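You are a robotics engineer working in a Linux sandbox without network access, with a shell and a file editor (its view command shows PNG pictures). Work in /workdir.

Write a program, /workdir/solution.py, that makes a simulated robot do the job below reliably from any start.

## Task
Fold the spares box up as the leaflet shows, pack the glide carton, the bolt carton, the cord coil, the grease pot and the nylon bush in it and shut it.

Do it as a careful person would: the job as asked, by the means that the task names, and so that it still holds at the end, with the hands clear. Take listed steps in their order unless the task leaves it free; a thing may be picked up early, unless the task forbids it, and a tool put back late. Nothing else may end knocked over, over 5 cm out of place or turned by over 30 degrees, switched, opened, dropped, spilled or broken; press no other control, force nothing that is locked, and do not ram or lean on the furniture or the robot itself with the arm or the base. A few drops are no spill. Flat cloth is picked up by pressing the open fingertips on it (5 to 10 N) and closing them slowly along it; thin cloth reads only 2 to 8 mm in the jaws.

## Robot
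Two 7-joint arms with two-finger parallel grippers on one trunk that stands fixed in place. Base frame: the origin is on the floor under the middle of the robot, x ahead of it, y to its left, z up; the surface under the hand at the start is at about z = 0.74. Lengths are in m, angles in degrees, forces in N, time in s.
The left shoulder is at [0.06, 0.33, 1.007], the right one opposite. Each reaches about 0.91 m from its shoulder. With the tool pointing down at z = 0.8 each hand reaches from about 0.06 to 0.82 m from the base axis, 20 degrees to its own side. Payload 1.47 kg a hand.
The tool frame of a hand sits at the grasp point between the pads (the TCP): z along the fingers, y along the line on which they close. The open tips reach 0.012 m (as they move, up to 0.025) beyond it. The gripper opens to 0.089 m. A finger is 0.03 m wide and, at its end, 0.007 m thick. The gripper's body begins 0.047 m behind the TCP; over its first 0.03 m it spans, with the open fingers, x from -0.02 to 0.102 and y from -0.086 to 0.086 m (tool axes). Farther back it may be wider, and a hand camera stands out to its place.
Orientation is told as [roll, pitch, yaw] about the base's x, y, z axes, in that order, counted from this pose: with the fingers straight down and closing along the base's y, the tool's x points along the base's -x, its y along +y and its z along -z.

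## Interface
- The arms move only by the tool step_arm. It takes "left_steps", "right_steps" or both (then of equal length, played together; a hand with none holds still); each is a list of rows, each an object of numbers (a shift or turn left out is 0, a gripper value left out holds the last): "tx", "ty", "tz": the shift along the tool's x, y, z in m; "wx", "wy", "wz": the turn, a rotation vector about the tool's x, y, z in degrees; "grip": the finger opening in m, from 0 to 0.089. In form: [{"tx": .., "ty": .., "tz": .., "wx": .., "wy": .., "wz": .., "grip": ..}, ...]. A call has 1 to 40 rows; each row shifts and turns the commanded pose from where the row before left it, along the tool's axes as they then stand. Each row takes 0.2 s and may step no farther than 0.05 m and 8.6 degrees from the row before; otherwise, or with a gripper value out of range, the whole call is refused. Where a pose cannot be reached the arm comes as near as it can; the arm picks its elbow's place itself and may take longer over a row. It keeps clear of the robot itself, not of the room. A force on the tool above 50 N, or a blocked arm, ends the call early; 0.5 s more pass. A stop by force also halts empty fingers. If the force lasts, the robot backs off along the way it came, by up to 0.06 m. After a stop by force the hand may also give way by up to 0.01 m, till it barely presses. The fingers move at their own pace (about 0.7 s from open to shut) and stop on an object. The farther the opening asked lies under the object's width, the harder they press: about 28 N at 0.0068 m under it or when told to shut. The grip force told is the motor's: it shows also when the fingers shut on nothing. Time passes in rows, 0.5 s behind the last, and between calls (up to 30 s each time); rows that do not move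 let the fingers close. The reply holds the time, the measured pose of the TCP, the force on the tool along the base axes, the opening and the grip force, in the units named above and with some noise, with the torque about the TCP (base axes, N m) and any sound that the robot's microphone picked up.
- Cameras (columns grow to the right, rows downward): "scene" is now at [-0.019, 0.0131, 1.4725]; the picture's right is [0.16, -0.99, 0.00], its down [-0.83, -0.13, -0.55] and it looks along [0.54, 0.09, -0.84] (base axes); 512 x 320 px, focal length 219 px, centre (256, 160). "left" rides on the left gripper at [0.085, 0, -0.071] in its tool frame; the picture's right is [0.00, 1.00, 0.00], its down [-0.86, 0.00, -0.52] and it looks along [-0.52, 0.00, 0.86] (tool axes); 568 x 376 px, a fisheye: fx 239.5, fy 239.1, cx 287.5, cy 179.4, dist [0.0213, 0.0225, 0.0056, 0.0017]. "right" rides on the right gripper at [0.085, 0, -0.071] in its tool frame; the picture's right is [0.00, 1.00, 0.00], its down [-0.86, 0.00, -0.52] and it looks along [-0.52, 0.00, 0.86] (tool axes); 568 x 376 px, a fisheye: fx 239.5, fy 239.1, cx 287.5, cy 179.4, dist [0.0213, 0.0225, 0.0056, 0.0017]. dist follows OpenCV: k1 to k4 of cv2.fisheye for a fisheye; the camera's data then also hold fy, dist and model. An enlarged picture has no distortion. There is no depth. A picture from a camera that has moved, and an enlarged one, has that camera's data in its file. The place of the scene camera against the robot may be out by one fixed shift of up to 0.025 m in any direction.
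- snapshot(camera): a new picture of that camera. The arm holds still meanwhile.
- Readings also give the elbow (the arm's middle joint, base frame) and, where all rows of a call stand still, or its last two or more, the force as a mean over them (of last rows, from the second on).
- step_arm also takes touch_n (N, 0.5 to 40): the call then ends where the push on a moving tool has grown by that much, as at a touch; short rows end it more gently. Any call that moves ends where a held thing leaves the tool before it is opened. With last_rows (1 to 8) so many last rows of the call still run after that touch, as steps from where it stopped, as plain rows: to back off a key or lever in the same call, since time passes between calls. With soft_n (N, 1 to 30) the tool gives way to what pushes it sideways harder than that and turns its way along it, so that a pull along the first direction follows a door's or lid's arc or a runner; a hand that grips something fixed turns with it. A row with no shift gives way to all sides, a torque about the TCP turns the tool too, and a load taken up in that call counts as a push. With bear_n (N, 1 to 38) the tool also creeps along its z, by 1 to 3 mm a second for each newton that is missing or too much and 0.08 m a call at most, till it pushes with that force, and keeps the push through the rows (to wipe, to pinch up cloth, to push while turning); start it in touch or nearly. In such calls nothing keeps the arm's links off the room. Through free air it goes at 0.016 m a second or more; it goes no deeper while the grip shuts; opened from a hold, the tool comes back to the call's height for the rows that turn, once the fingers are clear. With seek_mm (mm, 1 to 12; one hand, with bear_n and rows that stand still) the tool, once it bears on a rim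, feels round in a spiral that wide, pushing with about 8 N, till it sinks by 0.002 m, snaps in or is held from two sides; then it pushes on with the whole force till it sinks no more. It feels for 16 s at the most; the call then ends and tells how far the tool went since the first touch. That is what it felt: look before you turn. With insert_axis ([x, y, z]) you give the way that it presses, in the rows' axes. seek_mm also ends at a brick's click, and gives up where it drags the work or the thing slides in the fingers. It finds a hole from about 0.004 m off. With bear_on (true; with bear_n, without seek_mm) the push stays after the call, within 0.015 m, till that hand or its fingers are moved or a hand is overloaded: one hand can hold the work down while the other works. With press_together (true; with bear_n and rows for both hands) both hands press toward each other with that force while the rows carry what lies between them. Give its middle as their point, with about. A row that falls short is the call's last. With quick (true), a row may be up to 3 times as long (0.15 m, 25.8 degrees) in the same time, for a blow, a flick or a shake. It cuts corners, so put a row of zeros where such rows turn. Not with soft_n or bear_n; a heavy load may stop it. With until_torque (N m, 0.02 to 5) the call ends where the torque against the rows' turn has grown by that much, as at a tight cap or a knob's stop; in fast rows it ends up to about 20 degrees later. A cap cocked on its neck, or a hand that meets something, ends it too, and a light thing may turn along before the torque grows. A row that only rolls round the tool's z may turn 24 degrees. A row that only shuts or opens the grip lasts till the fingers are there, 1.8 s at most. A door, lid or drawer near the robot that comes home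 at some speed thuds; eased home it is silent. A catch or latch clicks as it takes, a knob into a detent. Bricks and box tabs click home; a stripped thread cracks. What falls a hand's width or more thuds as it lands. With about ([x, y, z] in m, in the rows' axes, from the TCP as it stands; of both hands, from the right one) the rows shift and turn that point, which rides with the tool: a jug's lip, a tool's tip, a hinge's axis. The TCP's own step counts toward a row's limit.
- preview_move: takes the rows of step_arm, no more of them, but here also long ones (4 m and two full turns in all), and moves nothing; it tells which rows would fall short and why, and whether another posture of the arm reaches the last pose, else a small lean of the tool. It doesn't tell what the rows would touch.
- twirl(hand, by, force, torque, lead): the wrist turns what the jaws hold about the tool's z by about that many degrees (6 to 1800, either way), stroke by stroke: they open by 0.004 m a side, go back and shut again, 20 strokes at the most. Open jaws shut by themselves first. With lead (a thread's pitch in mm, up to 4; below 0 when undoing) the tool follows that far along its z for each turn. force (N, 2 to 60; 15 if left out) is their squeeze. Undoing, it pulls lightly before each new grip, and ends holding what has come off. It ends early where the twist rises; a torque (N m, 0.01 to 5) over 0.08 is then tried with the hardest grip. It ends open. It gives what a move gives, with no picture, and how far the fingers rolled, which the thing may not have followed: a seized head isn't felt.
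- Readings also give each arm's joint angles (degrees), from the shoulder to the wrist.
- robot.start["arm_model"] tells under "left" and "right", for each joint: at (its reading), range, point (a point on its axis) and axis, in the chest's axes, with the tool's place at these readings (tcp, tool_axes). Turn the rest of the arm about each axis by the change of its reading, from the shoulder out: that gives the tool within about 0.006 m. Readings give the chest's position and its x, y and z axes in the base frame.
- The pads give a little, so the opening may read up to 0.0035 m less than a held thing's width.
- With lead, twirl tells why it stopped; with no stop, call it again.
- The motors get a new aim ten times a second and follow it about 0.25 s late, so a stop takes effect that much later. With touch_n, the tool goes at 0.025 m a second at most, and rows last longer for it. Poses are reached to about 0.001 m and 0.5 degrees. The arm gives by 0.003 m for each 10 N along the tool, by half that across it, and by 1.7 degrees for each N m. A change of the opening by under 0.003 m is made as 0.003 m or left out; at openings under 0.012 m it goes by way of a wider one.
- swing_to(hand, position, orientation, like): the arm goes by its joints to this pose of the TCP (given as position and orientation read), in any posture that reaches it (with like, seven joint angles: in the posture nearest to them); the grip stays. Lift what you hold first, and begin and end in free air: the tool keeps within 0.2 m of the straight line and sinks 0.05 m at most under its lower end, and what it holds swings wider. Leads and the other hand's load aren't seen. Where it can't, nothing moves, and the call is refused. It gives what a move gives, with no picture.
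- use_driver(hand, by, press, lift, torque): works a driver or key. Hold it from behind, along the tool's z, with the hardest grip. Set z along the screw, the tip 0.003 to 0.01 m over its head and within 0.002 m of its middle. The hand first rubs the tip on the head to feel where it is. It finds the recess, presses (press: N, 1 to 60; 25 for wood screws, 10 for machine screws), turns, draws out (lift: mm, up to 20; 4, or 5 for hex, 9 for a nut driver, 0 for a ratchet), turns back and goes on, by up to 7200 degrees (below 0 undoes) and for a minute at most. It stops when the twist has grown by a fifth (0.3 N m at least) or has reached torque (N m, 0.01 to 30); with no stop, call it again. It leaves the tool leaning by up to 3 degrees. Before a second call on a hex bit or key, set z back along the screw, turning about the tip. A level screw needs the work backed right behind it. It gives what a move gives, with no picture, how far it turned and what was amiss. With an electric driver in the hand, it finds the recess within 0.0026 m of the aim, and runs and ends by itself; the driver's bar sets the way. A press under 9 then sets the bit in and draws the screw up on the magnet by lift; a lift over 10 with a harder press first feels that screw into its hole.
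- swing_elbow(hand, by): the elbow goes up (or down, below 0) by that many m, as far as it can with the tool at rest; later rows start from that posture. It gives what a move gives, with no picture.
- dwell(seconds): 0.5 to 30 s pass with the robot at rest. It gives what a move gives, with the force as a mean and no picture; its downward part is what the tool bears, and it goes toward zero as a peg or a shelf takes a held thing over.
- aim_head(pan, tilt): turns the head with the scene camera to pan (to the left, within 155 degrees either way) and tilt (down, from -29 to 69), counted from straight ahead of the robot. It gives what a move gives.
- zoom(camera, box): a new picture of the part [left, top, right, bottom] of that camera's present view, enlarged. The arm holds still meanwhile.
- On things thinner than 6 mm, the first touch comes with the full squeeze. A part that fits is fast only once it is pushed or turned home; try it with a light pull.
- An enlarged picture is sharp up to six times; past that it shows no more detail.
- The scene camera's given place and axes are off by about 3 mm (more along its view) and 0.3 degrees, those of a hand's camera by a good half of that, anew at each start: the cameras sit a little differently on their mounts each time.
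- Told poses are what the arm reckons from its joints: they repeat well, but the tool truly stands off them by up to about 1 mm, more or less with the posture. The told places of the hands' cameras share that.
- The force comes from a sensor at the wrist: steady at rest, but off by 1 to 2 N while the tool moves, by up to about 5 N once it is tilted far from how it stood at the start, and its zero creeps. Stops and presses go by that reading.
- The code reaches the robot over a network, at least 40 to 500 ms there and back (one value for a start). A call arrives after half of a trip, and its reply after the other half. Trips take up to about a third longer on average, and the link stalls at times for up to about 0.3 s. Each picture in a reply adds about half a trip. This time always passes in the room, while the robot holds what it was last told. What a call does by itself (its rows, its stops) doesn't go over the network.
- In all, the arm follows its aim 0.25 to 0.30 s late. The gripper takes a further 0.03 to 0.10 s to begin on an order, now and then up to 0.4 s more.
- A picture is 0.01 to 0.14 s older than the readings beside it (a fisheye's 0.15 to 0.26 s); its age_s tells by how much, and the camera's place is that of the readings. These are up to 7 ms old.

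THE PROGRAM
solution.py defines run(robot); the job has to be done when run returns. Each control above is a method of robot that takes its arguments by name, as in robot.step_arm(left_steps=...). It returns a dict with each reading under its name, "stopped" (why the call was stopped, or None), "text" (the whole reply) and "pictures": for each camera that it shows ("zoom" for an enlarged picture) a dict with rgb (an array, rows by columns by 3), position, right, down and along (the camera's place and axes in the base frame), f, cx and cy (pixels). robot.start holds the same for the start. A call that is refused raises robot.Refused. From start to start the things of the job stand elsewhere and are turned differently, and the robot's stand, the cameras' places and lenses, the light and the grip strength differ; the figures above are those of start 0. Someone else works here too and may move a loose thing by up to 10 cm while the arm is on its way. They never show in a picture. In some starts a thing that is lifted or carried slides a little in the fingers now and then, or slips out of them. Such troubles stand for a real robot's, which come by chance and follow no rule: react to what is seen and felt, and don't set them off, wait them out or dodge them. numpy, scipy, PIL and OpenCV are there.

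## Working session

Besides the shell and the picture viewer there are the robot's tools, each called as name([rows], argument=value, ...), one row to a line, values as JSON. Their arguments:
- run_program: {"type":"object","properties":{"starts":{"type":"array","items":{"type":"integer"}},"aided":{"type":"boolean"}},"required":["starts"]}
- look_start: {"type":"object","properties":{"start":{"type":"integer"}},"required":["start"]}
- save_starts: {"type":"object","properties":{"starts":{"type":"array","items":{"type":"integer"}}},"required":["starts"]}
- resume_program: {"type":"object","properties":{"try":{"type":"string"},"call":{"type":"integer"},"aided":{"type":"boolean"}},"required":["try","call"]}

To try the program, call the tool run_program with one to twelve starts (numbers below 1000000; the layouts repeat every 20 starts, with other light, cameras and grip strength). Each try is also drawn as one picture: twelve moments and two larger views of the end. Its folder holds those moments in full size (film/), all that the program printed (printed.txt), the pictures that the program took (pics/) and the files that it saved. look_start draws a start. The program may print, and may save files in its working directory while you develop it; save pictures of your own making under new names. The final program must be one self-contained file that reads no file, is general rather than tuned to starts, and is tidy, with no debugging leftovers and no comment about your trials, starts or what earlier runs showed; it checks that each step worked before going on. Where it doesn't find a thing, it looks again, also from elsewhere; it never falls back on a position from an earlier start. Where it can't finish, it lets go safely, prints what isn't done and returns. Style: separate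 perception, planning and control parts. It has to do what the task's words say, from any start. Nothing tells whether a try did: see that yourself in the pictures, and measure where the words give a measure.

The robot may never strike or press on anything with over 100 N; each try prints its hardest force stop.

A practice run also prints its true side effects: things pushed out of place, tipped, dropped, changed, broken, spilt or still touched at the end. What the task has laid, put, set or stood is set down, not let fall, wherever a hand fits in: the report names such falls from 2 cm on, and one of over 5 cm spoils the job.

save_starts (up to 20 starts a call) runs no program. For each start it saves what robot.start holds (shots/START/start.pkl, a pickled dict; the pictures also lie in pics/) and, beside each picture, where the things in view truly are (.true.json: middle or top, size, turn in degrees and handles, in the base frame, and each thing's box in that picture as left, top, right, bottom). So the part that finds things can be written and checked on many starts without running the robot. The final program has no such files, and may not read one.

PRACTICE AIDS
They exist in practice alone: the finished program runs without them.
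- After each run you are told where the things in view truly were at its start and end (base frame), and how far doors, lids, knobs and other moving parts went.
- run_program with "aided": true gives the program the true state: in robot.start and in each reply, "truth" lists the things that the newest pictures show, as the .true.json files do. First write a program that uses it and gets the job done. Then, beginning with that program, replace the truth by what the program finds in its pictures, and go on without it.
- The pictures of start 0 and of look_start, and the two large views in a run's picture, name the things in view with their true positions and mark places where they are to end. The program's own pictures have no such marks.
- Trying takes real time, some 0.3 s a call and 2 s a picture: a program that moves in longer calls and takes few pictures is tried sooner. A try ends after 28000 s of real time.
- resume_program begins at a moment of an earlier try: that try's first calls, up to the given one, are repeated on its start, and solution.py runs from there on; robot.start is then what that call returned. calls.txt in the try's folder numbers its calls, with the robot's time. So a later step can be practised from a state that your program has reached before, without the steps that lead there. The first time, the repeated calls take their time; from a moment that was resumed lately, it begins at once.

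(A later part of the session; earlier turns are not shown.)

```bash
cd /workdir && wc -l src/*.py && cat src/1_model.py src/2_perception.py
```

```text
  237 src/1_model.py
  426 src/2_perception.py
  382 src/3_planning.py
  246 src/4_control.py
  412 src/5_job.py
 1703 total
"""Fold the spares box as the leaflet shows, pack the five spares and shut it.

The parts of this file: the model of the box and the spares, perception, planning,
control, and the job that ties them together. Lengths are in mm, angles in degrees,
forces in N. The box's frame has its origin on the table under the middle of the box's
floor, u toward the lid, v to the left and z up.
"""
import re
from contextlib import suppress
from dataclasses import astuple, dataclass, field, replace
from functools import cached_property

import cv2
import numpy as np
from scipy import ndimage
from scipy.spatial.transform import Rotation

# ======================================================================================
# Model
# ======================================================================================

TABLE_Z = 740.0
CARD = 2.8
LEFT, RIGHT = 1, -1
FRONT, BACK = -1, 1
SIDE_NAMES = {LEFT: "left", RIGHT: "right"}
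END_NAMES = {FRONT: "front", BACK: "back"}
U, V, Z = np.eye(3)


class Fault(Exception):
    """A step did not go as planned."""


def sin(degrees):
    return np.sin(np.radians(degrees))


def cos(degrees):
    return np.cos(np.radians(degrees))


def vec(u, v, z=0.0):
    return np.array([u, v, z], float)


def wrap(degrees, period=360.0):
    return (degrees + period / 2) % period - period / 2


def turn(axis, degrees):
    """The matrix of a turn about a unit axis."""
    x, y, z = axis
    cross = np.array([[0, -z, y], [z, 0, -x], [-y, x, 0]])
    return np.eye(3) + sin(degrees) * cross + (1 - cos(degrees)) * cross @ cross


@dataclass(frozen=True)
class Frame:
    """A place and a heading on the table, in the base frame."""

    x: float
    y: float
    heading: float = 0.0

    @property
    def axes(self):
        return turn(Z, self.heading)

    def to_base(self, points):
        return vec(self.x, self.y, TABLE_Z) + np.asarray(points) @ self.axes.T

    def to_local(self, points):
        return (np.asarray(points) - vec(self.x, self.y, TABLE_Z)) @ self.axes

    def near(self, other, distance, angle):
        return (np.hypot(self.x - other.x, self.y - other.y) <= distance
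                and abs(wrap(self.heading - other.heading)) <= angle)


WORKPLACE = Frame(500, 100)


@dataclass(frozen=True)
class Panel:
    """A panel of the flat blank: it rises about the hinge, its outline's first edge."""

    parent: str
    out: np.ndarray
    outline: list

    @property
    def hinge(self):
        return vec(*self.outline[0], CARD / 2)

    @property
    def axis(self):
        return vec(self.out[1], -self.out[0])


def side_panel(side):
    return f"{SIDE_NAMES[side]} side"


def ear_panel(side, end):
    return f"{SIDE_NAMES[side]} {END_NAMES[end]} ear"


def wing_panel(side):
    return f"{SIDE_NAMES[side]} lid wing"


def blank_panels():
    """The panels of the blank by name, each after its parent."""
    def across(half):
        return [(half[0][0], -half[0][1])] + half + [(u, -v) for u, v in half[:0:-1]]

    panels = {
        "floor": Panel("", U, across([(-74, 86.5), (74, 86.5)])),
        "front wall": Panel("floor", -U, across([(-74, 88), (-122, 88)])),
        "wall top": Panel("front wall", -U, across([(-122, 88), (-129, 86)])),
        "inner wall": Panel("wall top", -U, across([(-129, 84), (-173.5, 81)])),
        "back wall": Panel("floor", U, across([(74, 87), (122, 87)])),
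        "lid": Panel("back wall", U, across([(122, 82.5), (260, 82.5)])),
        "lid flap": Panel("lid", U, across([(260, 77), (300, 66)])),
    }
    for side in (LEFT, RIGHT):
        def mirrored(outline):
            return [(u, side * v) for u, v in outline]

        wall = side_panel(side)
        panels[wall] = Panel("floor", side * V, mirrored(
            [(-71, 86.5), (71, 86.5), (71, 134), (-71, 134)]))
        panels[ear_panel(side, FRONT)] = Panel(wall, -U, mirrored(
            [(-71, 89.5), (-71, 132.5), (-109, 132.5), (-129.5, 122.5), (-129.5, 89.5)]))
        panels[ear_panel(side, BACK)] = Panel(wall, U, mirrored(
            [(71, 89.5), (71, 132.5), (107, 132.5), (126.5, 122.5), (126.5, 89.5)]))
        panels[wing_panel(side)] = Panel("lid", side * V, mirrored(
            [(127, 82), (253, 82), (238, 122.5), (171, 122.5), (152, 113), (137, 103),
             (130, 93)]))
    return panels


PANELS = blank_panels()
# These stand square once the tabs of the inner wall are home.
LOCKED_PANELS = ["front wall", "wall top", "inner wall", "left side", "right side",
                 "left front ear", "right front ear"]


@dataclass(frozen=True)
class Box:
    """Where the box is and how far each panel is folded.

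    A reared box lies on its lid, with the tray standing off the table.
    """

    frame: Frame
    angles: dict = field(default_factory=lambda: dict.fromkeys(PANELS, 0.0))
    reared: bool = False

    def folded(self, angles):
        return replace(self, angles={**self.angles, **angles})

    def holds(self, place):
        """Whether a place is over the box's floor."""
        u, v, _ = self.frame.to_local(place.to_base(np.zeros(3)))
        return abs(u) < 66 and abs(v) < 80


@dataclass(frozen=True)
class Spare:
    """A thing to pack. It is gripped end to end and set down at its slot.

    `edge` is the height of its outline as seen from above; `rim` the width of a ring's wall.
    """

    name: str
    colour: str
    length: float
    width: float
    edge: float
    slot: tuple
    rim: float = np.inf

    @property
    def round(self):
        return self.length == self.width

    @property
    def outline(self):
        """Points round its footprint, in its own frame."""
        angles = (np.arange(64) + 0.5) * 360 / 64
        rays = np.column_stack([cos(angles), sin(angles), 0 * angles])
        if not self.round:
            rays /= np.abs(rays).max(axis=1, keepdims=True)
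        return rays * vec(self.length / 2, self.width / 2)


SPARES = (
    Spare("grease pot", "yellow", 42, 42, edge=21, slot=(25, 51)),
    Spare("cord coil", "black", 52, 52, edge=12, slot=(25, 0), rim=11),
    Spare("nylon bush", "white", 34, 34, edge=21, slot=(25, -51), rim=5),
    Spare("glide carton", "blue", 60, 42, edge=20, slot=(-30, 37)),
    Spare("bolt carton", "green", 55, 34, edge=20, slot=(-30, -39)),
)
SPARE_HEIGHT = 21
BOARD = 9.0


@dataclass(frozen=True)
class Sighting:
    """Where a spare is: the frame's u runs along its length, base is its foot's height."""

    frame: Frame
    base: float


FINGER_HALF_WIDTH = 15.5
FINGER_PLATE = 6.2
FINGER_BACK = 12.7


def finger_reach(gap):
    """How far the fingertips reach beyond the TCP at that opening."""
    return np.interp(gap, [0, 20, 30, 40, 50, 60, 75, 89],
                     [24.3, 24.7, 24.4, 23.7, 22.6, 21.0, 17.3, 12.2])


def finger_blocks(gap):
    """The corners of blocks that enclose the fingers and their links, in the tool's frame."""
    tip = finger_reach(gap)
    spans = [((gap / 2 - 1, gap / 2 + FINGER_BACK + 2), (tip - 42, tip + 1)),
             ((gap / 2 - 4, 70), (-50, tip - 36))]
    return np.array([[(x, side * y, z) for x in (-17, 17) for y in ys for z in zs]
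                     for side in (LEFT, RIGHT) for ys, zs in spans])


# ======================================================================================
# Perception
# ======================================================================================

PANEL_NAMES = list(PANELS)


class View:
    """A picture and its camera. `mount` corrects the camera's place and turn (6 values)."""

    def __init__(self, picture, mount=(0,) * 6):
        self.picture = picture
        self.mount = mount
        self.fisheye = picture.get("model") == "fisheye"
        axes = np.column_stack([picture[axis] for axis in ("right", "down", "along")])
        self.position = np.array(picture["position"]) * 1000 + axes @ mount[:3]
        self.axes = axes @ Rotation.from_rotvec(mount[3:], degrees=True).as_matrix()
        self.centre = np.array([picture["cx"], picture["cy"]])
        self.focal = np.array([picture["f"], picture.get("fy", picture["f"])])

    @cached_property
    def white(self):
        """The logarithm of the bare table's colour: the commonest grey on its plane."""
        pixels = self.project(table_grid(WORKPLACE, 8, 30))
        colours = np.log(self.colours(pixels)[self.shows(pixels)] + 8)
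        grey = colours[(np.abs(colours[:, 0] - colours[:, 2]) < 0.3) & (colours[:, 1] > 4.2)]
        return np.median(grey, axis=0) if len(grey) > 30 else np.full(3, 5.1)

    def project(self, points):
        rays = (points - self.position) @ self.axes
        if not self.fisheye:
            return self.centre + self.focal * rays[..., :2] / np.maximum(rays[..., 2:], 1)
        off_axis = np.maximum(np.linalg.norm(rays[..., :2], axis=-1, keepdims=True), 1e-9)
        angle = np.minimum(np.arctan2(off_axis, rays[..., 2:]), 1.5)
        bent = angle * np.polyval([*self.picture["dist"][::-1], 1], angle ** 2)
        return self.centre + self.focal * rays[..., :2] * bent / off_axis

    @cached_property
    def clear(self):
        """A mask of the picture without its border, a fisheye's rim and its own gripper."""
        height, width = self.picture["rgb"].shape[:2]
        pixels = np.dstack(np.meshgrid(np.arange(width), np.arange(height)))
        clear = np.all((pixels > 2) & (pixels < (width - 3, height - 3)), axis=-1)
        if self.fisheye:
            clear &= np.linalg.norm((pixels - self.centre) / self.focal, axis=-1) < 1.1
            clear &= pixels[..., 1] < 0.84 * height
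        clear = clear.astype(np.uint8)
        for block in self.picture.get("fingers", ()):
            cv2.fillConvexPoly(clear, cv2.convexHull(self.project(block).astype(np.int32)), 0)
        return clear

    def shows(self, pixels):
        return ndimage.map_coordinates(self.clear, [pixels[..., 1], pixels[..., 0]], order=0) > 0

    def colours(self, pixels):
        """The colours at a two-dimensional array of pixels."""
        return cv2.remap(self.picture["rgb"].astype(np.float32), pixels.astype(np.float32),
                         None, cv2.INTER_LINEAR, borderMode=cv2.BORDER_REPLICATE)

    def profiles(self, pixels, normals, offsets):
        """The colours along a short line across each edge point."""
        return self.colours(pixels[:, None] + normals[:, None] * offsets[:, None])


def warmth(colours):
    """High on brown card and low on the grey table, in light and in shade."""
    return np.log((colours[..., 0] + 8) / (colours[..., 2] + 8))


def edge_points(spacing=4):
    """Points along every panel's outline: panel index, place on the flat blank, direction."""
    owners, points, directions = [], [], []
    for index, panel in enumerate(PANELS.values()):
        corners = np.array([vec(u, v, CARD / 2) for u, v in panel.outline])
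        for start, end in zip(corners, np.roll(corners, -1, axis=0)):
            length = np.linalg.norm(end - start)
            count = max(1, round(length / spacing))
            owners += [index] * count
            points += [start + (end - start) * (k + 0.5) / count for k in range(count)]
            directions += [(end - start) / length] * count
    return np.array(owners), np.array(points), np.array(directions)


EDGE_OWNERS, EDGE_POINTS, EDGE_DIRECTIONS = edge_points()


def place(box, owners, points):
    """Where points of the flat blank are in the base frame, once it is folded like box."""
    def hinged(name, angle):
        panel, motion = PANELS[name], np.eye(4)
        motion[:3, :3] = turn(panel.axis, angle)
        motion[:3, 3] = panel.hinge - motion[:3, :3] @ panel.hinge
        return motion

    motions = {"": hinged("back wall", -box.angles["back wall"] * box.reared)}
    for name, panel in PANELS.items():
        motions[name] = motions[panel.parent] @ hinged(name, box.angles[name])
    motion = np.array([motions[name] for name in PANELS])[owners]
    return box.frame.to_base(np.einsum("nij,nj->ni", motion[:, :3, :3], points) + motion[:, :3, 3])


def projected_edges(view, box):
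    """Each edge point's pixel on the card's two faces, and the edge's normal there."""
    under, over, ahead, middle = (
        view.project(place(box, EDGE_OWNERS, EDGE_POINTS + shift))
        for shift in (-CARD / 2 * Z, CARD / 2 * Z, EDGE_DIRECTIONS, 0))
    along = ahead - middle
    along /= np.maximum(np.linalg.norm(along, axis=1, keepdims=True), 1e-9)
    return under, over, along[:, ::-1] * (1, -1)


def covered(view, under, over):
    """A function that tells which pixels the box covers."""
    scale = 2
    mask = np.zeros(np.array(view.picture["rgb"].shape[:2]) * scale, np.uint8)
    for index in range(len(PANELS)):
        own = EDGE_OWNERS == index
        for share in np.linspace(0, 1, 5):
            outline = (under[own] + share * (over[own] - under[own])).clip(-2000, 2000)
            cv2.fillPoly(mask, [np.round(outline * scale * 8).astype(np.int32)], 1, shift=3)
    return lambda pixels: ndimage.map_coordinates(
        mask, [pixels[..., 1] * scale, pixels[..., 0] * scale], order=0) > 0


def silhouette(view, box):
    """The edge points that should be seen against the table.

    Gives their panels, their places on the flat blank, their pixels and outward normals.
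    """
    under, over, normals = projected_edges(view, box)
    covers = covered(view, under, over)
    found = []
    for outward in (normals, -normals):
        upper = np.sum((over - under) * outward, axis=1, keepdims=True) > 0
        pixels = np.where(upper, over, under)
        points = EDGE_POINTS + np.where(upper, 1, -1) * CARD / 2 * Z
        free = view.shows(pixels) & view.shows(pixels + 4 * outward)
        for distance in (1.2, 3, 5):
            free &= ~covers(pixels + distance * outward)
        found.append((EDGE_OWNERS[free], points[free], pixels[free], outward[free]))
    return [np.concatenate(part) for part in zip(*found)]


def steepest(slopes, allowed, offsets):
    """For each row the offset of the highest allowed slope, near ones preferred, or NaN."""
    rows = np.arange(len(slopes))
    best = np.argmax(slopes * allowed / (1 + (offsets / offsets[-1]) ** 2), axis=1)
    before, peak, after = (slopes[rows, np.clip(best + k, 0, len(offsets) - 1)] for k in (-1, 0, 1))
    nudge = np.clip((after - before) / np.maximum(4 * peak - 2 * (before + after), 1e-6), -1, 1)
    return np.where(allowed[rows, best], offsets[best] + nudge * (offsets[1] - offsets[0]), np.nan)


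def card_edges(view, pixels, normals, reach):
    """How far out along each normal card ends and table begins; NaN where it does not."""
    if not len(pixels):
        return np.zeros(0)
    offsets = np.arange(-reach - 3, reach + 3.1, 0.5)
    colours = view.profiles(pixels, normals, offsets)
    blue, warm = colours[..., 2], ndimage.uniform_filter1d(warmth(colours), 3)
    rise = ndimage.gaussian_filter1d(blue, 1.2, order=1)[:, 6:-6]
    inner, outer = np.s_[:, :-12], np.s_[:, 12:]
    onto_table = ((warm[inner] - warm[outer] > 0.25) & (blue[outer] > 1.2 * blue[inner])
                  & (rise > 0.03 * blue[outer]))
    return steepest(rise, onto_table, offsets[6:-6])


def agreement(view, box):
    """The share of the box's expected outline that the picture bears out."""
    _, _, pixels, normals = silhouette(view, box)
    return np.sum(np.abs(card_edges(view, pixels, normals, 4)) < 2) / max(len(pixels), 60)


def fit_outline(prior, spread, outlines, reaches):
    """Adjust values until a model's outline lies on the edges found near it.

    `outlines(values, reach)` gives, for each picture, a function from values to the
    outline's pixels, their normals, and how far off along those an edge was found.
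    `spread` is how far each value may be from its prior; 0 fixes it.
    """
    prior, spread = np.array(prior, float), np.array(spread, float)
    free, values = np.flatnonzero(spread), prior.copy()
    stiffness = np.diag(spread[free] ** -2)
    for reach in reaches:
        slopes, misses = [], []
        for pixels_at, normals, miss in outlines(values, reach):
            moved = [pixels_at(values + 0.01 * unit) for unit in np.eye(len(values))[free]]
            slope = np.sum((np.array(moved) - pixels_at(values)) * normals, axis=2).T / 0.01
            slopes.append(slope[np.isfinite(miss)])
            misses.append(miss[np.isfinite(miss)])
        slope, miss, step = np.concatenate(slopes), np.concatenate(misses), np.zeros(len(free))
        for _ in range(8):
            weight = 0.5 / (1 + ((miss - slope @ step) / (0.4 * reach)) ** 2) ** 2
            step = np.linalg.solve(slope.T * weight @ slope + stiffness,
                                   slope.T * weight @ miss + stiffness @ (prior - values)[free])
        values[free] += step
    return values


def fit_box(views, box, loose=(), skip=(), calibrate=False):
    """Fit the box's place, the angles of its loose panels, and the camera's mount.

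    Panels in `skip` are left out of the outline. Gives the box and the mount.
    """
    def unpack(values):
        return replace(box, frame=Frame(*values[:3]), angles=dict(zip(PANELS, values[9:])))

    def outline(view, values, reach):
        def pixels_at(trial):
            return View(view.picture, trial[3:9]).project(place(unpack(trial), owners, points))

        view = View(view.picture, values[3:9])
        found = silhouette(view, unpack(values))
        owners, points, pixels, normals = (part[~np.isin(found[0], skip)] for part in found)
        return pixels_at, normals, card_edges(view, pixels, normals, reach)

    values = fit_outline(
        [*astuple(box.frame), *views[0].mount, *box.angles.values()],
        [15, 15, 5, *np.repeat([2, 0.2], 3) * calibrate, *[3 * (name in loose) for name in PANELS]],
        lambda values, reach: [outline(view, values, reach) for view in views],
        reaches=(12, 8, 5, 3, 2, 2))
    return unpack(values), values[3:9]


def swung_by(box, name):
    """The indices of the panels that move when the named one is folded."""
    def lineage(parent):
        return [PANEL_NAMES.index(parent)] + [
            index for child, panel in PANELS.items() if panel.parent == parent
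            for index in lineage(child)]

    if box.reared and name == "back wall":
        return [index for index in range(len(PANELS)) if index not in lineage(name)]
    return lineage(name)


def brownness(view, pixels):
    """1 on card, -1 on the table and 0 outside the picture."""
    shown, warm = view.shows(pixels), warmth(view.colours(pixels))
    return np.clip((warm - (view.white[0] - view.white[2]) - 0.35) / 0.15, -1, 1) * shown


def scan_angle(view, box, name):
    """The angle at which a panel covers brown card and its edges lie on sharp lines."""
    height, width = view.picture["rgb"].shape[:2]
    pixels = np.dstack(np.meshgrid(np.arange(0, width, 2), np.arange(0, height, 2)))
    brown = brownness(view, pixels)
    moving = np.isin(EDGE_OWNERS, swung_by(box, name))
    moving &= np.abs((EDGE_POINTS - PANELS[name].hinge) @ PANELS[name].out) > 15
    angles, scores = np.arange(0.0, 115, 1.5), []
    for angle in angles:
        under, over, normals = projected_edges(view, box.folded({name: angle}))
        score = 0.25 * np.sum(brown[covered(view, under, over)(pixels)])
        use = moving & view.shows(over) & view.shows(under)
        for face in (under, over) if use.any() else ():
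            sides = np.log(view.profiles(face[use], normals[use], np.array([-0.7, 0.7])) + 8)
            score += np.minimum(np.abs(sides[:, 1] - sides[:, 0]).max(axis=1), 0.4).sum()
        scores.append(score)
    return angles[np.argmax(ndimage.gaussian_filter1d(scores, 0.7))]


def table_grid(centre, cell, half, z=0.0):
    """A square of points around a frame's origin, as rows along y and columns along x."""
    steps = np.arange(-half, half + 1) * cell
    xs, ys = np.meshgrid(steps, steps)
    return np.dstack([centre.x + xs, centre.y + ys, np.full(xs.shape, TABLE_Z + z)])


def search_box(view, box, turns):
    """The place on the table where the box's shape best covers brown card."""
    cell, half = 4, 110
    pixels = view.project(table_grid(box.frame, cell, 2 * half))
    brown = brownness(view, pixels).astype(np.float32)
    found = []
    for heading in box.frame.heading + np.asarray(turns):
        trial = replace(box, frame=replace(box.frame, heading=heading))
        shape = covered(view, *projected_edges(view, trial)[:2])(pixels[half:-half, half:-half])
        stencil = 2.0 * shape - ndimage.binary_dilation(shape, iterations=6)
        _, score, _, spot = cv2.minMaxLoc(
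            cv2.matchTemplate(brown, stencil.astype(np.float32), cv2.TM_CCORR))
        x, y = (np.array(spot) - half) * cell
        found.append((score, box.frame.x + x, box.frame.y + y, wrap(heading)))
    return replace(box, frame=Frame(*max(found)[1:]))


def likeness(spare, view, colours):
    """From 0 to 1: how much like the spare's own colour these colours are."""
    red, green, blue = np.moveaxis(np.log(colours + 8) - view.white, -1, 0)
    measures = {
        "blue": (blue - red - 0.1) / 0.5,
        "green": (np.minimum(green - red, 2 * (green - blue)) - 0.05) / 0.3,
        "yellow": (green - blue - 2 * np.abs(red - green) - 0.1) / 0.4,
        "black": (-np.maximum(red, blue) - 0.6) / 0.5 - 2 * np.maximum(red - blue - 0.3, 0),
        "white": (blue + 0.7) / 0.9,
    }
    return np.clip(measures[spare.colour], 0, 1)


def search_spare(view, spare, centre, reach, base):
    """The place within reach of centre that looks most like the spare, and how much."""
    cell, size = 2, 24
    half = round(reach / cell) + size
    grid = table_grid(centre, cell, half, base + spare.edge)
    pixels = view.project(grid)
    like = likeness(spare, view, view.colours(pixels)).astype(np.float32)
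    unseen = ndimage.maximum_filter(~view.shows(pixels), size)[size:-size, size:-size]
    found = []
    for heading in [0] if spare.round else range(0, 180, 10):
        along, across, _ = np.abs(np.moveaxis(
            Frame(0, 0, heading).to_local(table_grid(Frame(0, 0), cell, size)), -1, 0))
        outside = (np.hypot(along, across) - spare.length / 2 if spare.round
                   else np.maximum(along - spare.length / 2, across - spare.width / 2))
        body = (outside < 0) & (outside > -spare.rim)
        scores = [cv2.matchTemplate(like, (body / body.sum() - other / other.sum()).astype(np.float32),
                                    cv2.TM_CCORR)
                  for other in ((outside > 2) & (outside < 14), outside < -spare.rim - 2)
                  if other.any()]
        _, score, _, (column, row) = cv2.minMaxLoc(np.min(scores, axis=0) * ~unseen)
        found.append((score, *grid[row + size, column + size, :2], heading))
    score, *spot = max(found)
    return Sighting(Frame(*spot), base), score


def spare_edges(view, spare, pixels, normals, reach):
    """How far out along each normal the spare's colour ends; NaN where it does not."""
    offsets = np.arange(-reach - 2, reach + 2.1, 0.5)
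    colours = view.profiles(pixels, normals, offsets)
    like = ndimage.uniform_filter1d(likeness(spare, view, colours), 3)
    change = np.linalg.norm(ndimage.gaussian_filter1d(colours, 1.2, axis=1, order=1), axis=2)
    ends = (like[:, :-8] - like[:, 8:] > 0.15) & (like[:, 8:] < 0.4)
    return steepest(change[:, 4:-4], ends, offsets[4:-4])


def fit_spare(view, spare, sighting):
    """Fit a spare by the edges of its top that face away from the camera.

    Gives the sighting and the share of those edges that the picture bears out.
    """
    top = spare.outline + (sighting.base + spare.edge) * Z

    def outline(values, reach):
        def pixels_at(trial, points=top):
            return view.project(Frame(*trial).to_base(points))

        pixels = pixels_at(values)
        along = np.roll(pixels, -1, axis=0) - np.roll(pixels, 1, axis=0)
        normals = along[:, ::-1] * (1, -1) / np.linalg.norm(along, axis=1, keepdims=True)
        normals *= np.sign(np.sum((pixels - pixels.mean(axis=0)) * normals, axis=1, keepdims=True))
        side_shows = np.sum((pixels_at(values, top - 10 * Z) - pixels) * normals, axis=1) > 0.3
        use = ~side_shows & view.shows(pixels) & view.shows(pixels + 2 * normals)
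        return [(lambda trial: pixels_at(trial)[use], normals[use],
                 spare_edges(view, spare, pixels, normals, reach)[use])]

    values = fit_outline(astuple(sighting.frame), [10, 10, 10 * (not spare.round)], outline,
                         reaches=(10, 6, 4, 3, 3))
    [(_, _, misses)] = outline(values, 5)
    return (replace(sighting, frame=Frame(*values)),
            np.sum(np.abs(misses) < 2.5) / max(len(misses), 16))


def support(view, spare, frame, box):
    """The height of what a spare stands on: the box's floor, the wooden board or the table."""
    if box.holds(frame):
        return CARD
    around = view.project(frame.to_base(1.4 * spare.outline))[None]
    return BOARD if brownness(view, around).sum() > 0 else 0.0


class Eye:
    """Finds the box and the spares in pictures, and knows how the cameras are mounted."""

    def __init__(self):
        self.mounts = {}

    def view(self, picture):
        return View(picture, self.mounts.get(picture["camera"], np.zeros(6)))

    def search(self, picture, guess):
        """Roughly where the box is, at any heading."""
        return search_box(self.view(picture), guess, range(-180, 180, 5))

    def calibrate(self, pictures, box):
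        """Learn a camera's mount from several views of the blank. Tells if they agree."""
        box, mount = fit_box([View(picture) for picture in pictures], box, calibrate=True)
        if min(agreement(View(picture, mount), box) for picture in pictures) < 0.5:
            return False
        self.mounts[pictures[0]["camera"]] = mount
        return True

    def box(self, picture, guesses, loose):
        """The box as it now is, or None. Its `loose` panels may be at any angle."""
        view = self.view(picture)
        found = []
        for search in (False, True):
            for box in guesses:
                if search:
                    box = search_box(view, box, range(-45, 46, 5))
                box, _ = fit_box([view], box, skip=[k for n in loose for k in swung_by(box, n)])
                for name in loose:
                    box = box.folded({name: scan_angle(view, box, name)})
                box, _ = fit_box([view], box, loose)
                found.append((agreement(view, box), box))
            score, box = max(found, key=lambda entry: entry[0])
            if score > 0.72:
                break
        return box if score > 0.5 else None

    def moved(self, picture, box):
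        """Whether some other place of the box explains the picture clearly better."""
        view = self.view(picture)
        starts = (box, search_box(view, box, range(-45, 46, 5)))
        best = {True: agreement(view, box), False: 0.0}
        for fitted, _ in (fit_box([view], start) for start in starts):
            stayed = fitted.frame.near(box.frame, 10, 4)
            best[stayed] = max(best[stayed], agreement(view, fitted))
        return best[False] > best[True] + 0.2

    def spare(self, spare, picture, centre, reach, box):
        """A spare within reach of centre, or None."""
        view = self.view(picture)
        rough, _ = search_spare(view, spare, centre, reach, BOARD / 2)
        base = support(view, spare, rough.frame, box)
        sighting, score = search_spare(view, spare, rough.frame, 10, base)
        sighting, share = fit_spare(view, spare, sighting)
        return sighting if score > 0.25 and share > 0.45 else None
```

```bash
cd /workdir && cat src/3_planning.py src/4_control.py
```

```text
# ======================================================================================
# Planning: poses and paths of the fingertips in the box's frame
# ======================================================================================

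# Where the box is slid for each part of the work, so that both arms reach it.
SIDES_STATION = Frame(460, 180)
FRONT_STATION = Frame(500, 185)
LID_STATION = Frame(420, 185)

TOOL_DOWN = np.diag([-1.0, 1.0, -1.0])
# The corners of two shut fingers, in the tool's axes from their tip.
SHUT_CORNERS = np.array(
    [(x, y, 0) for x in (-FINGER_HALF_WIDTH, FINGER_HALF_WIDTH)
     for y in (-FINGER_PLATE, FINGER_PLATE)]
    + [(x, y, -8) for x in (-8, 8) for y in (-FINGER_BACK, FINGER_BACK)])


@dataclass(frozen=True)
class Pose:
    """The point between the fingertips, the hand's yaw and lean, and its opening.

    At yaw 0 the fingers close along v. The hand's top leans toward +u and +v.
    """

    tip: np.ndarray
    yaw: float
    lean_u: float = 0.0
    lean_v: float = 0.0
    gap: float = 0.0

    @property
    def axes(self):
        return turn(U, -self.lean_v) @ turn(V, self.lean_u) @ turn(Z, self.yaw) @ TOOL_DOWN

    @property
    def tcp(self):
        return self.tip - self.axes[:, 2] * finger_reach(self.gap)

    def shifted(self, shift):
        return replace(self, tip=self.tip + shift)

    def at_height(self, z):
        return replace(self, tip=vec(*self.tip[:2], z))

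    def opened(self, gap):
        return replace(self, gap=gap)

    def by_pad(self, side, inset=0.0):
        """Moved so that the pad of the finger on that side ends where the tip was."""
        closing = self.axes[:, 1]
        return self.shifted(-closing * np.sign(closing @ side) * (self.gap / 2 + inset))

    def touching(self, normal):
        """Moved so that shut fingers just touch the plane through the tip."""
        return self.shifted(-normal * (SHUT_CORNERS @ self.axes.T @ normal).min())

    def pitched(self, degrees, about_u):
        """Carried along with a box whose front rises by that angle about a line along v."""
        pivot = vec(about_u, 0)
        return replace(self, tip=pivot + turn(V, degrees) @ (self.tip - pivot),
                       lean_u=self.lean_u + degrees)


def between(start, end, step, twist):
    """Poses that lead from start to end in steps of that length and angle at the most."""
    angles = np.array([[p.yaw, p.lean_u, p.lean_v] for p in (start, end)])
    count = int(np.ceil(max(1, np.linalg.norm(end.tcp - start.tcp) / step,
                            np.linalg.norm(angles[1] - angles[0]) / twist)))
    poses = []
    for share in np.arange(1, count + 1) / count:
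        pose = Pose(np.zeros(3), *(angles[0] + share * (angles[1] - angles[0])), end.gap)
        poses.append(pose.shifted(start.tcp + share * (end.tcp - start.tcp) - pose.tcp))
    return poses


def park_pose(side):
    return Pose(vec(0, side * 250, 210), side * 180, gap=40)


def survey_pose(box):
    """From here the left hand's camera sees the whole box; a shut one from the side."""
    if box.angles["lid"] > 45:
        return Pose(vec(0, 120, 200), 270, gap=80)
    return Pose(vec(150 if box.reared else 60, 10, 250), 270, gap=80)


def floor_holder(side):
    return Pose(vec(0, side * 16), side * 180, lean_v=side * 22)


def wall_grip(side, u, yaw, z=13):
    """Fingers astride a side wall."""
    return Pose(vec(u, side * 89, z), yaw, gap=40)


@dataclass(frozen=True)
class Fold:
    """A panel that one hand raises off the table while the other holds the card down.

    Card springs back, so it is bent on to `over` and kept there for `hold` seconds;
    it must then rest at `least` or more. The arm rides up as it presses on the panel's
    edge, which `dip` makes up for.
    """

    panel: str
    side: int
    yaw: float
    hinge: np.ndarray
    length: float
    over: float
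    hold: float
    least: float
    holder: Pose
    dip: float = 0.5

    @property
    def out(self):
        return PANELS[self.panel].out

    def pad(self, reach, z, gap=40, lean=6):
        """The outer finger's pad ends that far out from the hinge and at that height."""
        tip = self.hinge + self.out * reach + Z * z
        return Pose(tip, self.yaw, *(lean * self.out[:2]), gap).by_pad(self.out)

    def behind(self, angle):
        """The outer finger's pad on the back of the panel at that angle."""
        radius = self.length - 8
        return self.pad(radius * cos(angle) + CARD / 2 * sin(angle),
                        radius * sin(angle) + CARD / 2 * (1 - cos(angle)),
                        gap=np.interp(angle, [20, 70], [44, 22]),
                        lean=np.interp(angle, [90, 134, 150], [4, 15, 20]))

    def edge_arc(self, start):
        """The pad, pressed on the cut edge, takes it up far enough to leave a set."""
        return [start.shifted(self.length * (Z * sin(a) - self.out * (1 - cos(a))))
                for a in range(2, 41, 2)]

    def bend(self):
        angles = [*np.arange(15, self.over, 5), self.over]
        return [self.pad(self.length - 3, 3, 44)] + [self.behind(a) for a in angles]

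    def unbend(self):
        angles = np.arange(self.over - 10, self.over / 2 - 5, -10)
        return ([self.behind(a) for a in angles]
                + [self.pad(self.length, z, 36) for z in (45, 100)])


def side_fold(side):
    return Fold(side_panel(side), side, side * 180, vec(0, side * 86.5), 47.5,
                over=134, hold=30, least=68, holder=floor_holder(-side))


def wing_fold(side):
    """A wing has to lean inward, or it lands on the side wall."""
    holder = Pose(vec(195, -side * 30), -side * 270, lean_v=-side * 15)
    return Fold(wing_panel(side), side, side * 180, vec(200, side * 82), 40.5,
                over=161, hold=10, least=90, holder=holder)


def flap_fold():
    """The flap is left well short of square: its spring is what keeps the lid shut."""
    return Fold("lid flap", LEFT, 270, vec(260, 22), 40, over=105, hold=5, least=45,
                holder=Pose(vec(180, -45), -180, lean_v=-22), dip=2.5)


@dataclass(frozen=True)
class EarFold:
    """The inner finger sweeps an ear in and pinches it against its side wall."""

    side: int
    end: int
    radius = 33
    hold = 5
    least = 80

    @property
    def panel(self):
        return ear_panel(self.side, self.end)

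    def pad(self, along, inward, gap, z=22):
        tip = vec(self.end * (71 + along + FINGER_HALF_WIDTH), self.side * (86.5 - inward), z)
        return Pose(tip, self.side * 180, gap=gap).by_pad(-self.side * V)

    def approach(self):
        return [self.pad(self.radius - 3, inward, 60) for inward in (-36, -12)]

    def sweep(self):
        return [self.pad(self.radius * cos(a), self.radius * sin(a) - 8 * max(cos(a), 0), 60)
                for a in range(0, 121, 10)]

    def pinch(self):
        over = 160 if self.end == FRONT else 164
        poses = []
        for angle in np.linspace(125, over, 6):
            inward = self.radius * sin(angle) + 1.5
            gap = max(12.5, inward + CARD / 2 + 0.4 * (over - angle))
            poses.append(self.pad(self.radius * cos(angle), inward, gap))
        return poses

    def leave(self):
        return [self.pad(self.radius * cos(angle), self.radius + 2, self.radius + 5, z)
                for angle, z in ((150, 22), (120, 22), (120, 100))]


class FrontRoll:
    """Front wall, wall top and inner wall are rolled over the ears in one movement."""

    v = 20
    outer_face = -75.4
    chain = 99.5

    def shut(self, u, z, lean):
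        return Pose(vec(u, self.v, z), 270, -lean)

    def under_end(self, angle, clear=0):
        """Shut fingers under the end of the three panels, raised as one to that angle."""
        lean = np.interp(angle, [30, 80], [12, 20])
        back = np.interp(angle, [12, 30, 60, 90], [12, 10.7, 10.7, 15]) + clear
        u = -74 - self.chain * cos(angle) + 18 * sin(lean) - back * cos(lean)
        z = CARD / 2 + self.chain * sin(angle) - 18 * cos(lean) - back * sin(lean)
        return self.shut(u, max(4, z), lean)

    def inner_wall(self, angle, radius):
        """A point of the inner wall's back, and its normal, that far over from upright."""
        hinge = vec(np.interp(angle, [0, 90], [-74, -67]), self.v, 49.4)
        normal = vec(-cos(angle), 0, sin(angle))
        return hinge + radius * vec(sin(angle), 0, cos(angle)) + CARD / 2 * normal, normal

    def on_inner_wall(self, angle, lean=20):
        point, normal = self.inner_wall(angle, np.interp(angle, [0, 90], [34, 32]))
        return Pose(point, 270, -lean).touching(normal)

    def inner_finger(self, point, lean, gap):
        return Pose(point, 270, -lean, gap=gap).by_pad(U, FINGER_PLATE / 2)

    def astride(self, angle, slack=1):
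        """The inner finger on the inner wall, the outer one on the front wall."""
        lean = np.interp(angle, [110, 165], [20, 0])
        point = self.inner_wall(angle, np.interp(angle, [95, 180], [36, 31]))[0]
        point = point + FINGER_PLATE / 2 * vec(cos(lean), 0, sin(lean))
        gap = (point[0] - self.outer_face) / cos(lean) - FINGER_PLATE / 2 + slack
        return self.inner_finger(point, lean, max(gap, 9))

    def squeeze(self, span, z, gap=None):
        return Pose(vec(self.outer_face + span / 2, self.v, z), 270,
                    gap=span if gap is None else gap)

    def raise_wall(self):
        return [self.under_end(a) for a in range(12, 91, 3)]

    def fold_over(self):
        return ([self.on_inner_wall(a) for a in range(10, 91, 10)]
                + [self.on_inner_wall(95, lean) for lean in (8, -6)])

    def straddle(self):
        """The hand opens round the front wall while the inner finger keeps its place."""
        point = self.on_inner_wall(95, -6).tip + vec(FINGER_PLATE / 2, 0, -0.3)
        return ([self.inner_finger(point, -6, gap) for gap in range(12, 61, 4)]
                + [self.inner_finger(point, lean, 60) for lean in range(-6, 21, 4)]
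                + [self.astride(97, slack) for slack in (12, 8, 4, 1)])

    def fold_down(self):
        return [self.astride(a) for a in range(100, 161, 4)]

    def push_tabs(self):
        """The tabs scrape along the floor, so they are pushed from low down."""
        spans = [34] + [span for span in (28, 24, 21, 18, 15) for _ in range(3)]
        return [self.squeeze(30, 17)] + [self.squeeze(span, 9) for span in spans]

    def on_wall_top(self):
        return Pose(vec(-67, self.v, 58), 180)


def wing_hook(angle):
    """Shut fingers from the left under the lid, raised with the back wall to that angle."""
    lean = np.interp(angle, [10, 50], [35, 50])
    depth = np.interp(angle, [10, 50, 90], [14, 22, 27])
    edge = vec(74 + 126 * cos(angle) + CARD / 2 * sin(angle), 122.5,
               126 * sin(angle) + CARD / 2 * (1 - cos(angle)))
    tip = (edge + depth * vec(0, -sin(lean), -cos(lean))
           - FINGER_HALF_WIDTH * vec(0, -cos(lean), sin(lean))
           + U * np.interp(angle, [0, 60, 90], [FINGER_PLATE, 7, FINGER_BACK]))
    return Pose(tip, 270, lean_v=lean)


def inside_lid(angle):
    """Shut fingers on the inside of the open lid at that angle from the table."""
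    normal = vec(-sin(angle), 0, cos(angle))
    point = vec(74 + 100 * cos(angle), 0, 100 * sin(angle)) + CARD * normal
    return Pose(point, 270).touching(normal)


def on_reared_tray(angle):
    """Shut fingers on the wall top of a tray that stands at that angle."""
    return Pose(vec(74 - 144 * cos(angle), 0, 144 * sin(angle))
                + 50.8 * vec(sin(angle), 0, cos(angle)), 180)


def behind_lid(angle):
    """Shut fingers behind the flap's hinge, with lid and back wall at that angle."""
    return Pose(vec(91 + 186 * cos(angle), 0, 186 * sin(angle) - 20.6), 180, lean_v=25)


def on_lid(ajar):
    """Shut fingers on the outside of a lid that is that far from shut."""
    radius = np.interp(ajar, [25, 45, 90], [55, 95, 115])
    normal = vec(sin(ajar), 0, cos(ajar))
    point = vec(74 - radius * cos(ajar), 0, 49.4 + radius * sin(ajar)) + 0.4 * normal
    return Pose(point, 180, lean_v=25).touching(normal)


def corner_holder():
    """On the front right corner, leaning out of the lid's way."""
    return Pose(vec(-74, -70, 51), 0, -25, -25)


def before_flap(u, z):
    """Shut fingers whose side meets the flap's edge at that place."""
    return Pose(vec(u - FINGER_HALF_WIDTH, 0, z + 2.4), 0, lean_v=-24)


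GRIP_HEIGHT = 9
# Heights of the fingertips: a held spare passes just over the others, or over a wall.
OVER_SPARES = BOARD + SPARE_HEIGHT + GRIP_HEIGHT + 8
OVER_WALL = 68
# Between them, the right hand's looks at these places cover all that it reaches.
LOOKOUTS = (Frame(480, -100), Frame(420, 120), Frame(640, -150), Frame(460, -320))


def lookout_pose(place, frame):
    """The camera looks down on that place from beyond it."""
    return Pose(frame.to_local(place.to_base(vec(40, 0, 200))), -180, gap=80)


def slot_yaw(spare):
    """Round spares go in gripped along u, cartons along v: there the fingers have room."""
    return -90 if spare.round else -180


def slot_pose(spare):
    return Pose(vec(*spare.slot, CARD + GRIP_HEIGHT), slot_yaw(spare))


def at_slot(spare, sighting, box):
    offset = box.frame.to_local(sighting.frame.to_base(np.zeros(3)))[:2] - spare.slot
    return np.linalg.norm(offset) < 9


def pick_pose(spare, seen, frame):
    """Open fingers round a spare; a round one is taken where its neighbours leave room."""
    def local(sighting, points):
        return frame.to_local(sighting.frame.to_base(points + sighting.base * Z))

    def room(yaw):
        fingers = centre + np.array(
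            [(x, side * (spare.length / 2 + 14), 0)
             for x in (-12, 0, 12) for side in (LEFT, RIGHT)]) @ turn(Z, yaw).T
        gaps = [np.linalg.norm((fingers[:, None] - outline)[..., :2], axis=2).min()
                for outline in neighbours]
        return min(gaps + [20]) - 0.02 * abs(yaw - slot_yaw(spare))

    centre = local(seen[spare], np.zeros(3))
    neighbours = [local(sighting, other.outline) for other, sighting in seen.items()
                  if other != spare]
    if spare.round:
        yaw = max(range(-180, 0, 15), key=room)
    else:
        yaw = -180 + wrap(seen[spare].frame.heading - frame.heading + 90, 180)
    return Pose(centre + Z * GRIP_HEIGHT, yaw, gap=spare.length + 14)


def carry_path(start, end):
    """A low way for a held spare, rising only where it is near the box's right wall."""
    def gate(pose, z):
        return replace(end, tip=vec(pose.tip[0], -130, z))

    path = [start.at_height(OVER_SPARES if start.tip[1] < -130 else OVER_WALL)]
    if start.tip[1] < -130 < end.tip[1]:
        path += [gate(end, OVER_SPARES), gate(end, OVER_WALL)]
    return [pose.opened(start.gap) for pose in path + [end.at_height(path[-1].tip[2])]]


# ======================================================================================
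# Control
# ======================================================================================

ROWS_PER_CALL = 40
GUARD = 12
TRAVEL_Z = 170
REST_Z = 199
OUT_OF_REACH = "out of reach"


class Arms:
    """Both hands, the robot's latest readings and the frame in which poses are meant."""

    def __init__(self, robot):
        self.robot = robot
        self.readings = dict(robot.start)
        self.frame = SIDES_STATION
        self.clicks = 0
        self.hands = {side: Hand(self, side) for side in (LEFT, RIGHT)}

    def __getitem__(self, side):
        return self.hands[side]

    def call(self, tool, **arguments):
        try:
            reply = getattr(self.robot, tool)(**arguments)
        except self.robot.Refused as refusal:
            raise Fault(f"{tool} was refused: {refusal}") from refusal
        self.readings.update(reply)
        for heard in re.findall(r"heard:(.*)", reply["text"]):
            self.clicks += heard.count("click")
        return reply

    def wait(self, seconds):
        self.call("dwell", seconds=seconds)

    def picture(self, camera):
        return {**self.call("snapshot", camera=camera)["pictures"][camera], "camera": camera}


class Hand:
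    """Moves one hand. `aim` mirrors the pose that the robot has been told to hold."""

    def __init__(self, arms, side):
        self.arms = arms
        self.side = side
        self.name = SIDE_NAMES[side]
        self.gap = self.width
        self.aim = self.measured()
        self.zero = np.zeros(3)

    def read(self, name):
        return self.arms.readings[f"{self.name}_{name}"]

    @property
    def width(self):
        return self.read("grip_width") * 1000

    @property
    def force(self):
        return (self.read("force") - self.zero) @ self.arms.frame.axes

    def tare(self):
        self.zero = np.array(self.read("force"))

    def measured(self):
        turned = Rotation.from_euler("xyz", self.read("orientation"), degrees=True)
        return np.array(self.read("position")) * 1000, turned.as_matrix() @ TOOL_DOWN

    def sync(self):
        self.aim = self.measured()

    def picture(self):
        """A picture from this hand's camera, with the places of the fingers in front of it."""
        tcp, axes = self.measured()
        return {**self.arms.picture(self.name), "fingers": tcp + finger_blocks(self.width) @ axes.T}

    def local(self, tcp, axes):
        """A pose of the base frame in the work frame, its yaw within the wrist's range."""
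        axes = self.arms.frame.axes.T @ axes
        roll, pitch, yaw = Rotation.from_matrix(axes @ TOOL_DOWN).as_euler("XYZ", degrees=True)
        middle = self.side * 150 - self.arms.frame.heading
        tip = self.arms.frame.to_local(tcp) + axes[:, 2] * finger_reach(self.gap)
        return Pose(tip, middle + wrap(yaw - middle), pitch, -roll, self.gap)

    @property
    def pose(self):
        return self.local(*self.aim)

    @property
    def tip(self):
        return self.local(*self.measured()).tip

    def send(self, path, **options):
        """One call of step_arm along (tcp, axes, gap) in the base frame."""
        rows = []
        for tcp, axes, gap in path:
            here, turned = self.aim
            shift = (tcp - here) @ turned
            twist = Rotation.from_matrix(turned.T @ axes).as_rotvec(degrees=True)
            shift *= min(1, 49 / max(np.linalg.norm(shift), 1e-9))
            twist *= min(1, 8.5 / max(np.linalg.norm(twist), 1e-9))
            row = {} if gap is None else {"grip": float(np.clip(gap, 0, 89)) / 1000}
            if max(np.linalg.norm(shift), np.linalg.norm(twist)) > 1e-4:
                row.update(zip(("tx", "ty", "tz", "wx", "wy", "wz"),
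                               map(float, [*shift / 1000, *twist])))
            rows.append(row)
            self.aim = (here + turned @ shift,
                        turned @ Rotation.from_rotvec(twist, degrees=True).as_matrix())
        return self.arms.call("step_arm", **{f"{self.name}_steps": rows}, **options)

    def resume(self):
        """Press again as before; a stop of the other hand has taken the push away."""
        tcp, axes = self.aim
        self.sync()
        here = self.aim[0]
        if np.linalg.norm(tcp - here) > 3:
            self.send([(here + (tcp - here) * min(1, k / 4), axes, None) for k in range(1, 7)])

    def follow(self, poses, step=40, twist=8, settle=0, **options):
        """Go through the poses. Tells why the robot stopped short, or None."""
        frame, last, path = self.arms.frame, self.pose, []
        for pose in poses:
            path += [(frame.to_base(p.tcp), frame.axes @ p.axes, p.gap)
                     for p in between(last, pose, step, twist)]
            last = pose
        path += [(*path[-1][:2], None)] * settle
        self.gap = last.gap
        while path:
            reply = self.send(path[:ROWS_PER_CALL], **options)
            done = ROWS_PER_CALL
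            if reply["stopped"]:
                self.sync()
                self.arms[-self.side].resume()
                # Card that springs off a finger is told as a lost load: carry on.
                row = re.search(r"stopped in row (\d+)", reply["text"])
                if not row or "left the tool" not in reply["text"]:
                    return reply["stopped"]
                done = max(int(row.group(1)) - 1, 1)
            path = path[done:]
        lag = np.linalg.norm(self.measured()[0] - self.aim[0]) - np.linalg.norm(self.read("force"))
        if lag > 3:
            self.sync()
        return OUT_OF_REACH if lag > 10 else None

    def move(self, *poses, **options):
        stopped = self.follow(poses, **options)
        if stopped:
            raise Fault(f"the {self.name} hand was stopped: {stopped}")

    def shift(self, shift, **options):
        self.move(self.pose.shifted(shift), **options)

    def travel(self, *poses):
        """Go through free air and make sure of having arrived."""
        for way in (poses, poses[-1:]):
            stopped = self.follow(way, settle=2)
            if stopped not in (None, OUT_OF_REACH):
                break
            self.sync()
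            self.tare()
            if np.linalg.norm(self.tip - poses[-1].tip) < 5:
                return
        raise Fault(f"the {self.name} hand does not reach its place: {stopped}")

    def fly(self, pose, height=TRAVEL_Z):
        """Travel up, across at that height or more, and down."""
        here = self.pose
        rise = [here.at_height(height)] if here.tip[2] < height - 5 else []
        across = [pose.at_height(height)] if pose.tip[2] < height else []
        self.travel(*rise, *across, pose)
        if pose.tip[2] >= REST_Z:
            self.unwind()

    def unwind(self):
        """Shoulder and upper arm creep round against each other; turn them back."""
        joints = self.read("joint angles")
        if abs(joints[2]) > 40:
            with suppress(Fault):
                self.arms.call("swing_to", hand=self.name, position=self.read("position"),
                               orientation=self.read("orientation"),
                               like=[joints[0] + joints[2], 0, 0, 110, 0, 70, joints[6]])
            self.sync()

    def park(self, height=TRAVEL_Z):
        if np.linalg.norm(self.pose.tip - park_pose(self.side).tip) > 30:
            self.fly(park_pose(self.side), height)

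    def grip(self, gap):
        self.move(self.pose.opened(gap), settle=3)

    def push(self, direction, newton, stiffness, stride, tries):
        """Step along a direction until the force at rest is right. Tells if it is."""
        for _ in range(tries):
            missing = newton + self.force @ direction
            if abs(missing) < 1:
                return True
            self.shift(direction * np.clip(missing / stiffness, -stride, stride), settle=2)
        return abs(newton + self.force @ direction) < 0.3 * newton + 1

    def press(self, newton):
        """Go down to a touch and bear on it, easing off any sideways drag."""
        self.tare()
        self.follow([self.pose.shifted(-15 * Z)], step=1.5, touch_n=2)
        for _ in range(8):
            force = self.force
            if abs(force[2] - newton) < 1.5:
                return
            self.shift(vec(*force[:2] / 6, np.clip((force[2] - newton) / 3, -4, 4)), settle=2)
        if self.force[2] < newton / 2:
            raise Fault(f"the {self.name} hand finds nothing to press on")

    def hold(self, pose, newton):
        """Come down from above and hold the card at that pose."""
        self.fly(pose.at_height(max(pose.tip[2] + 50, 90)))
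        self.move(pose.shifted(12 * Z), step=5, touch_n=GUARD)
        self.press(newton)

    def lift_off(self):
        self.shift(30 * Z, step=6, settle=2)
        self.sync()

    def pinch(self, pose):
        """Come down astride a wall and grip it."""
        self.fly(pose.at_height(100))
        self.move(pose, step=5, touch_n=GUARD)
        self.move(pose.shifted(-2.5 * np.sign(pose.tip[1]) * V).opened(0), settle=3)
        if not 0.5 < self.width < 8:
            raise Fault(f"the {self.name} hand has missed the wall")

    def unpinch(self):
        self.grip(24)
        self.sync()

    @property
    def gripping(self):
        return self.read("gripper_force") > 4 and self.width > max(self.gap, 0) + 0.5

    def slide(self, station):
        """Keep the pose toward the work while its frame goes to the station."""
        pose = self.pose
        self.arms.frame = station
        self.move(pose, step=10, twist=3, settle=2)
```

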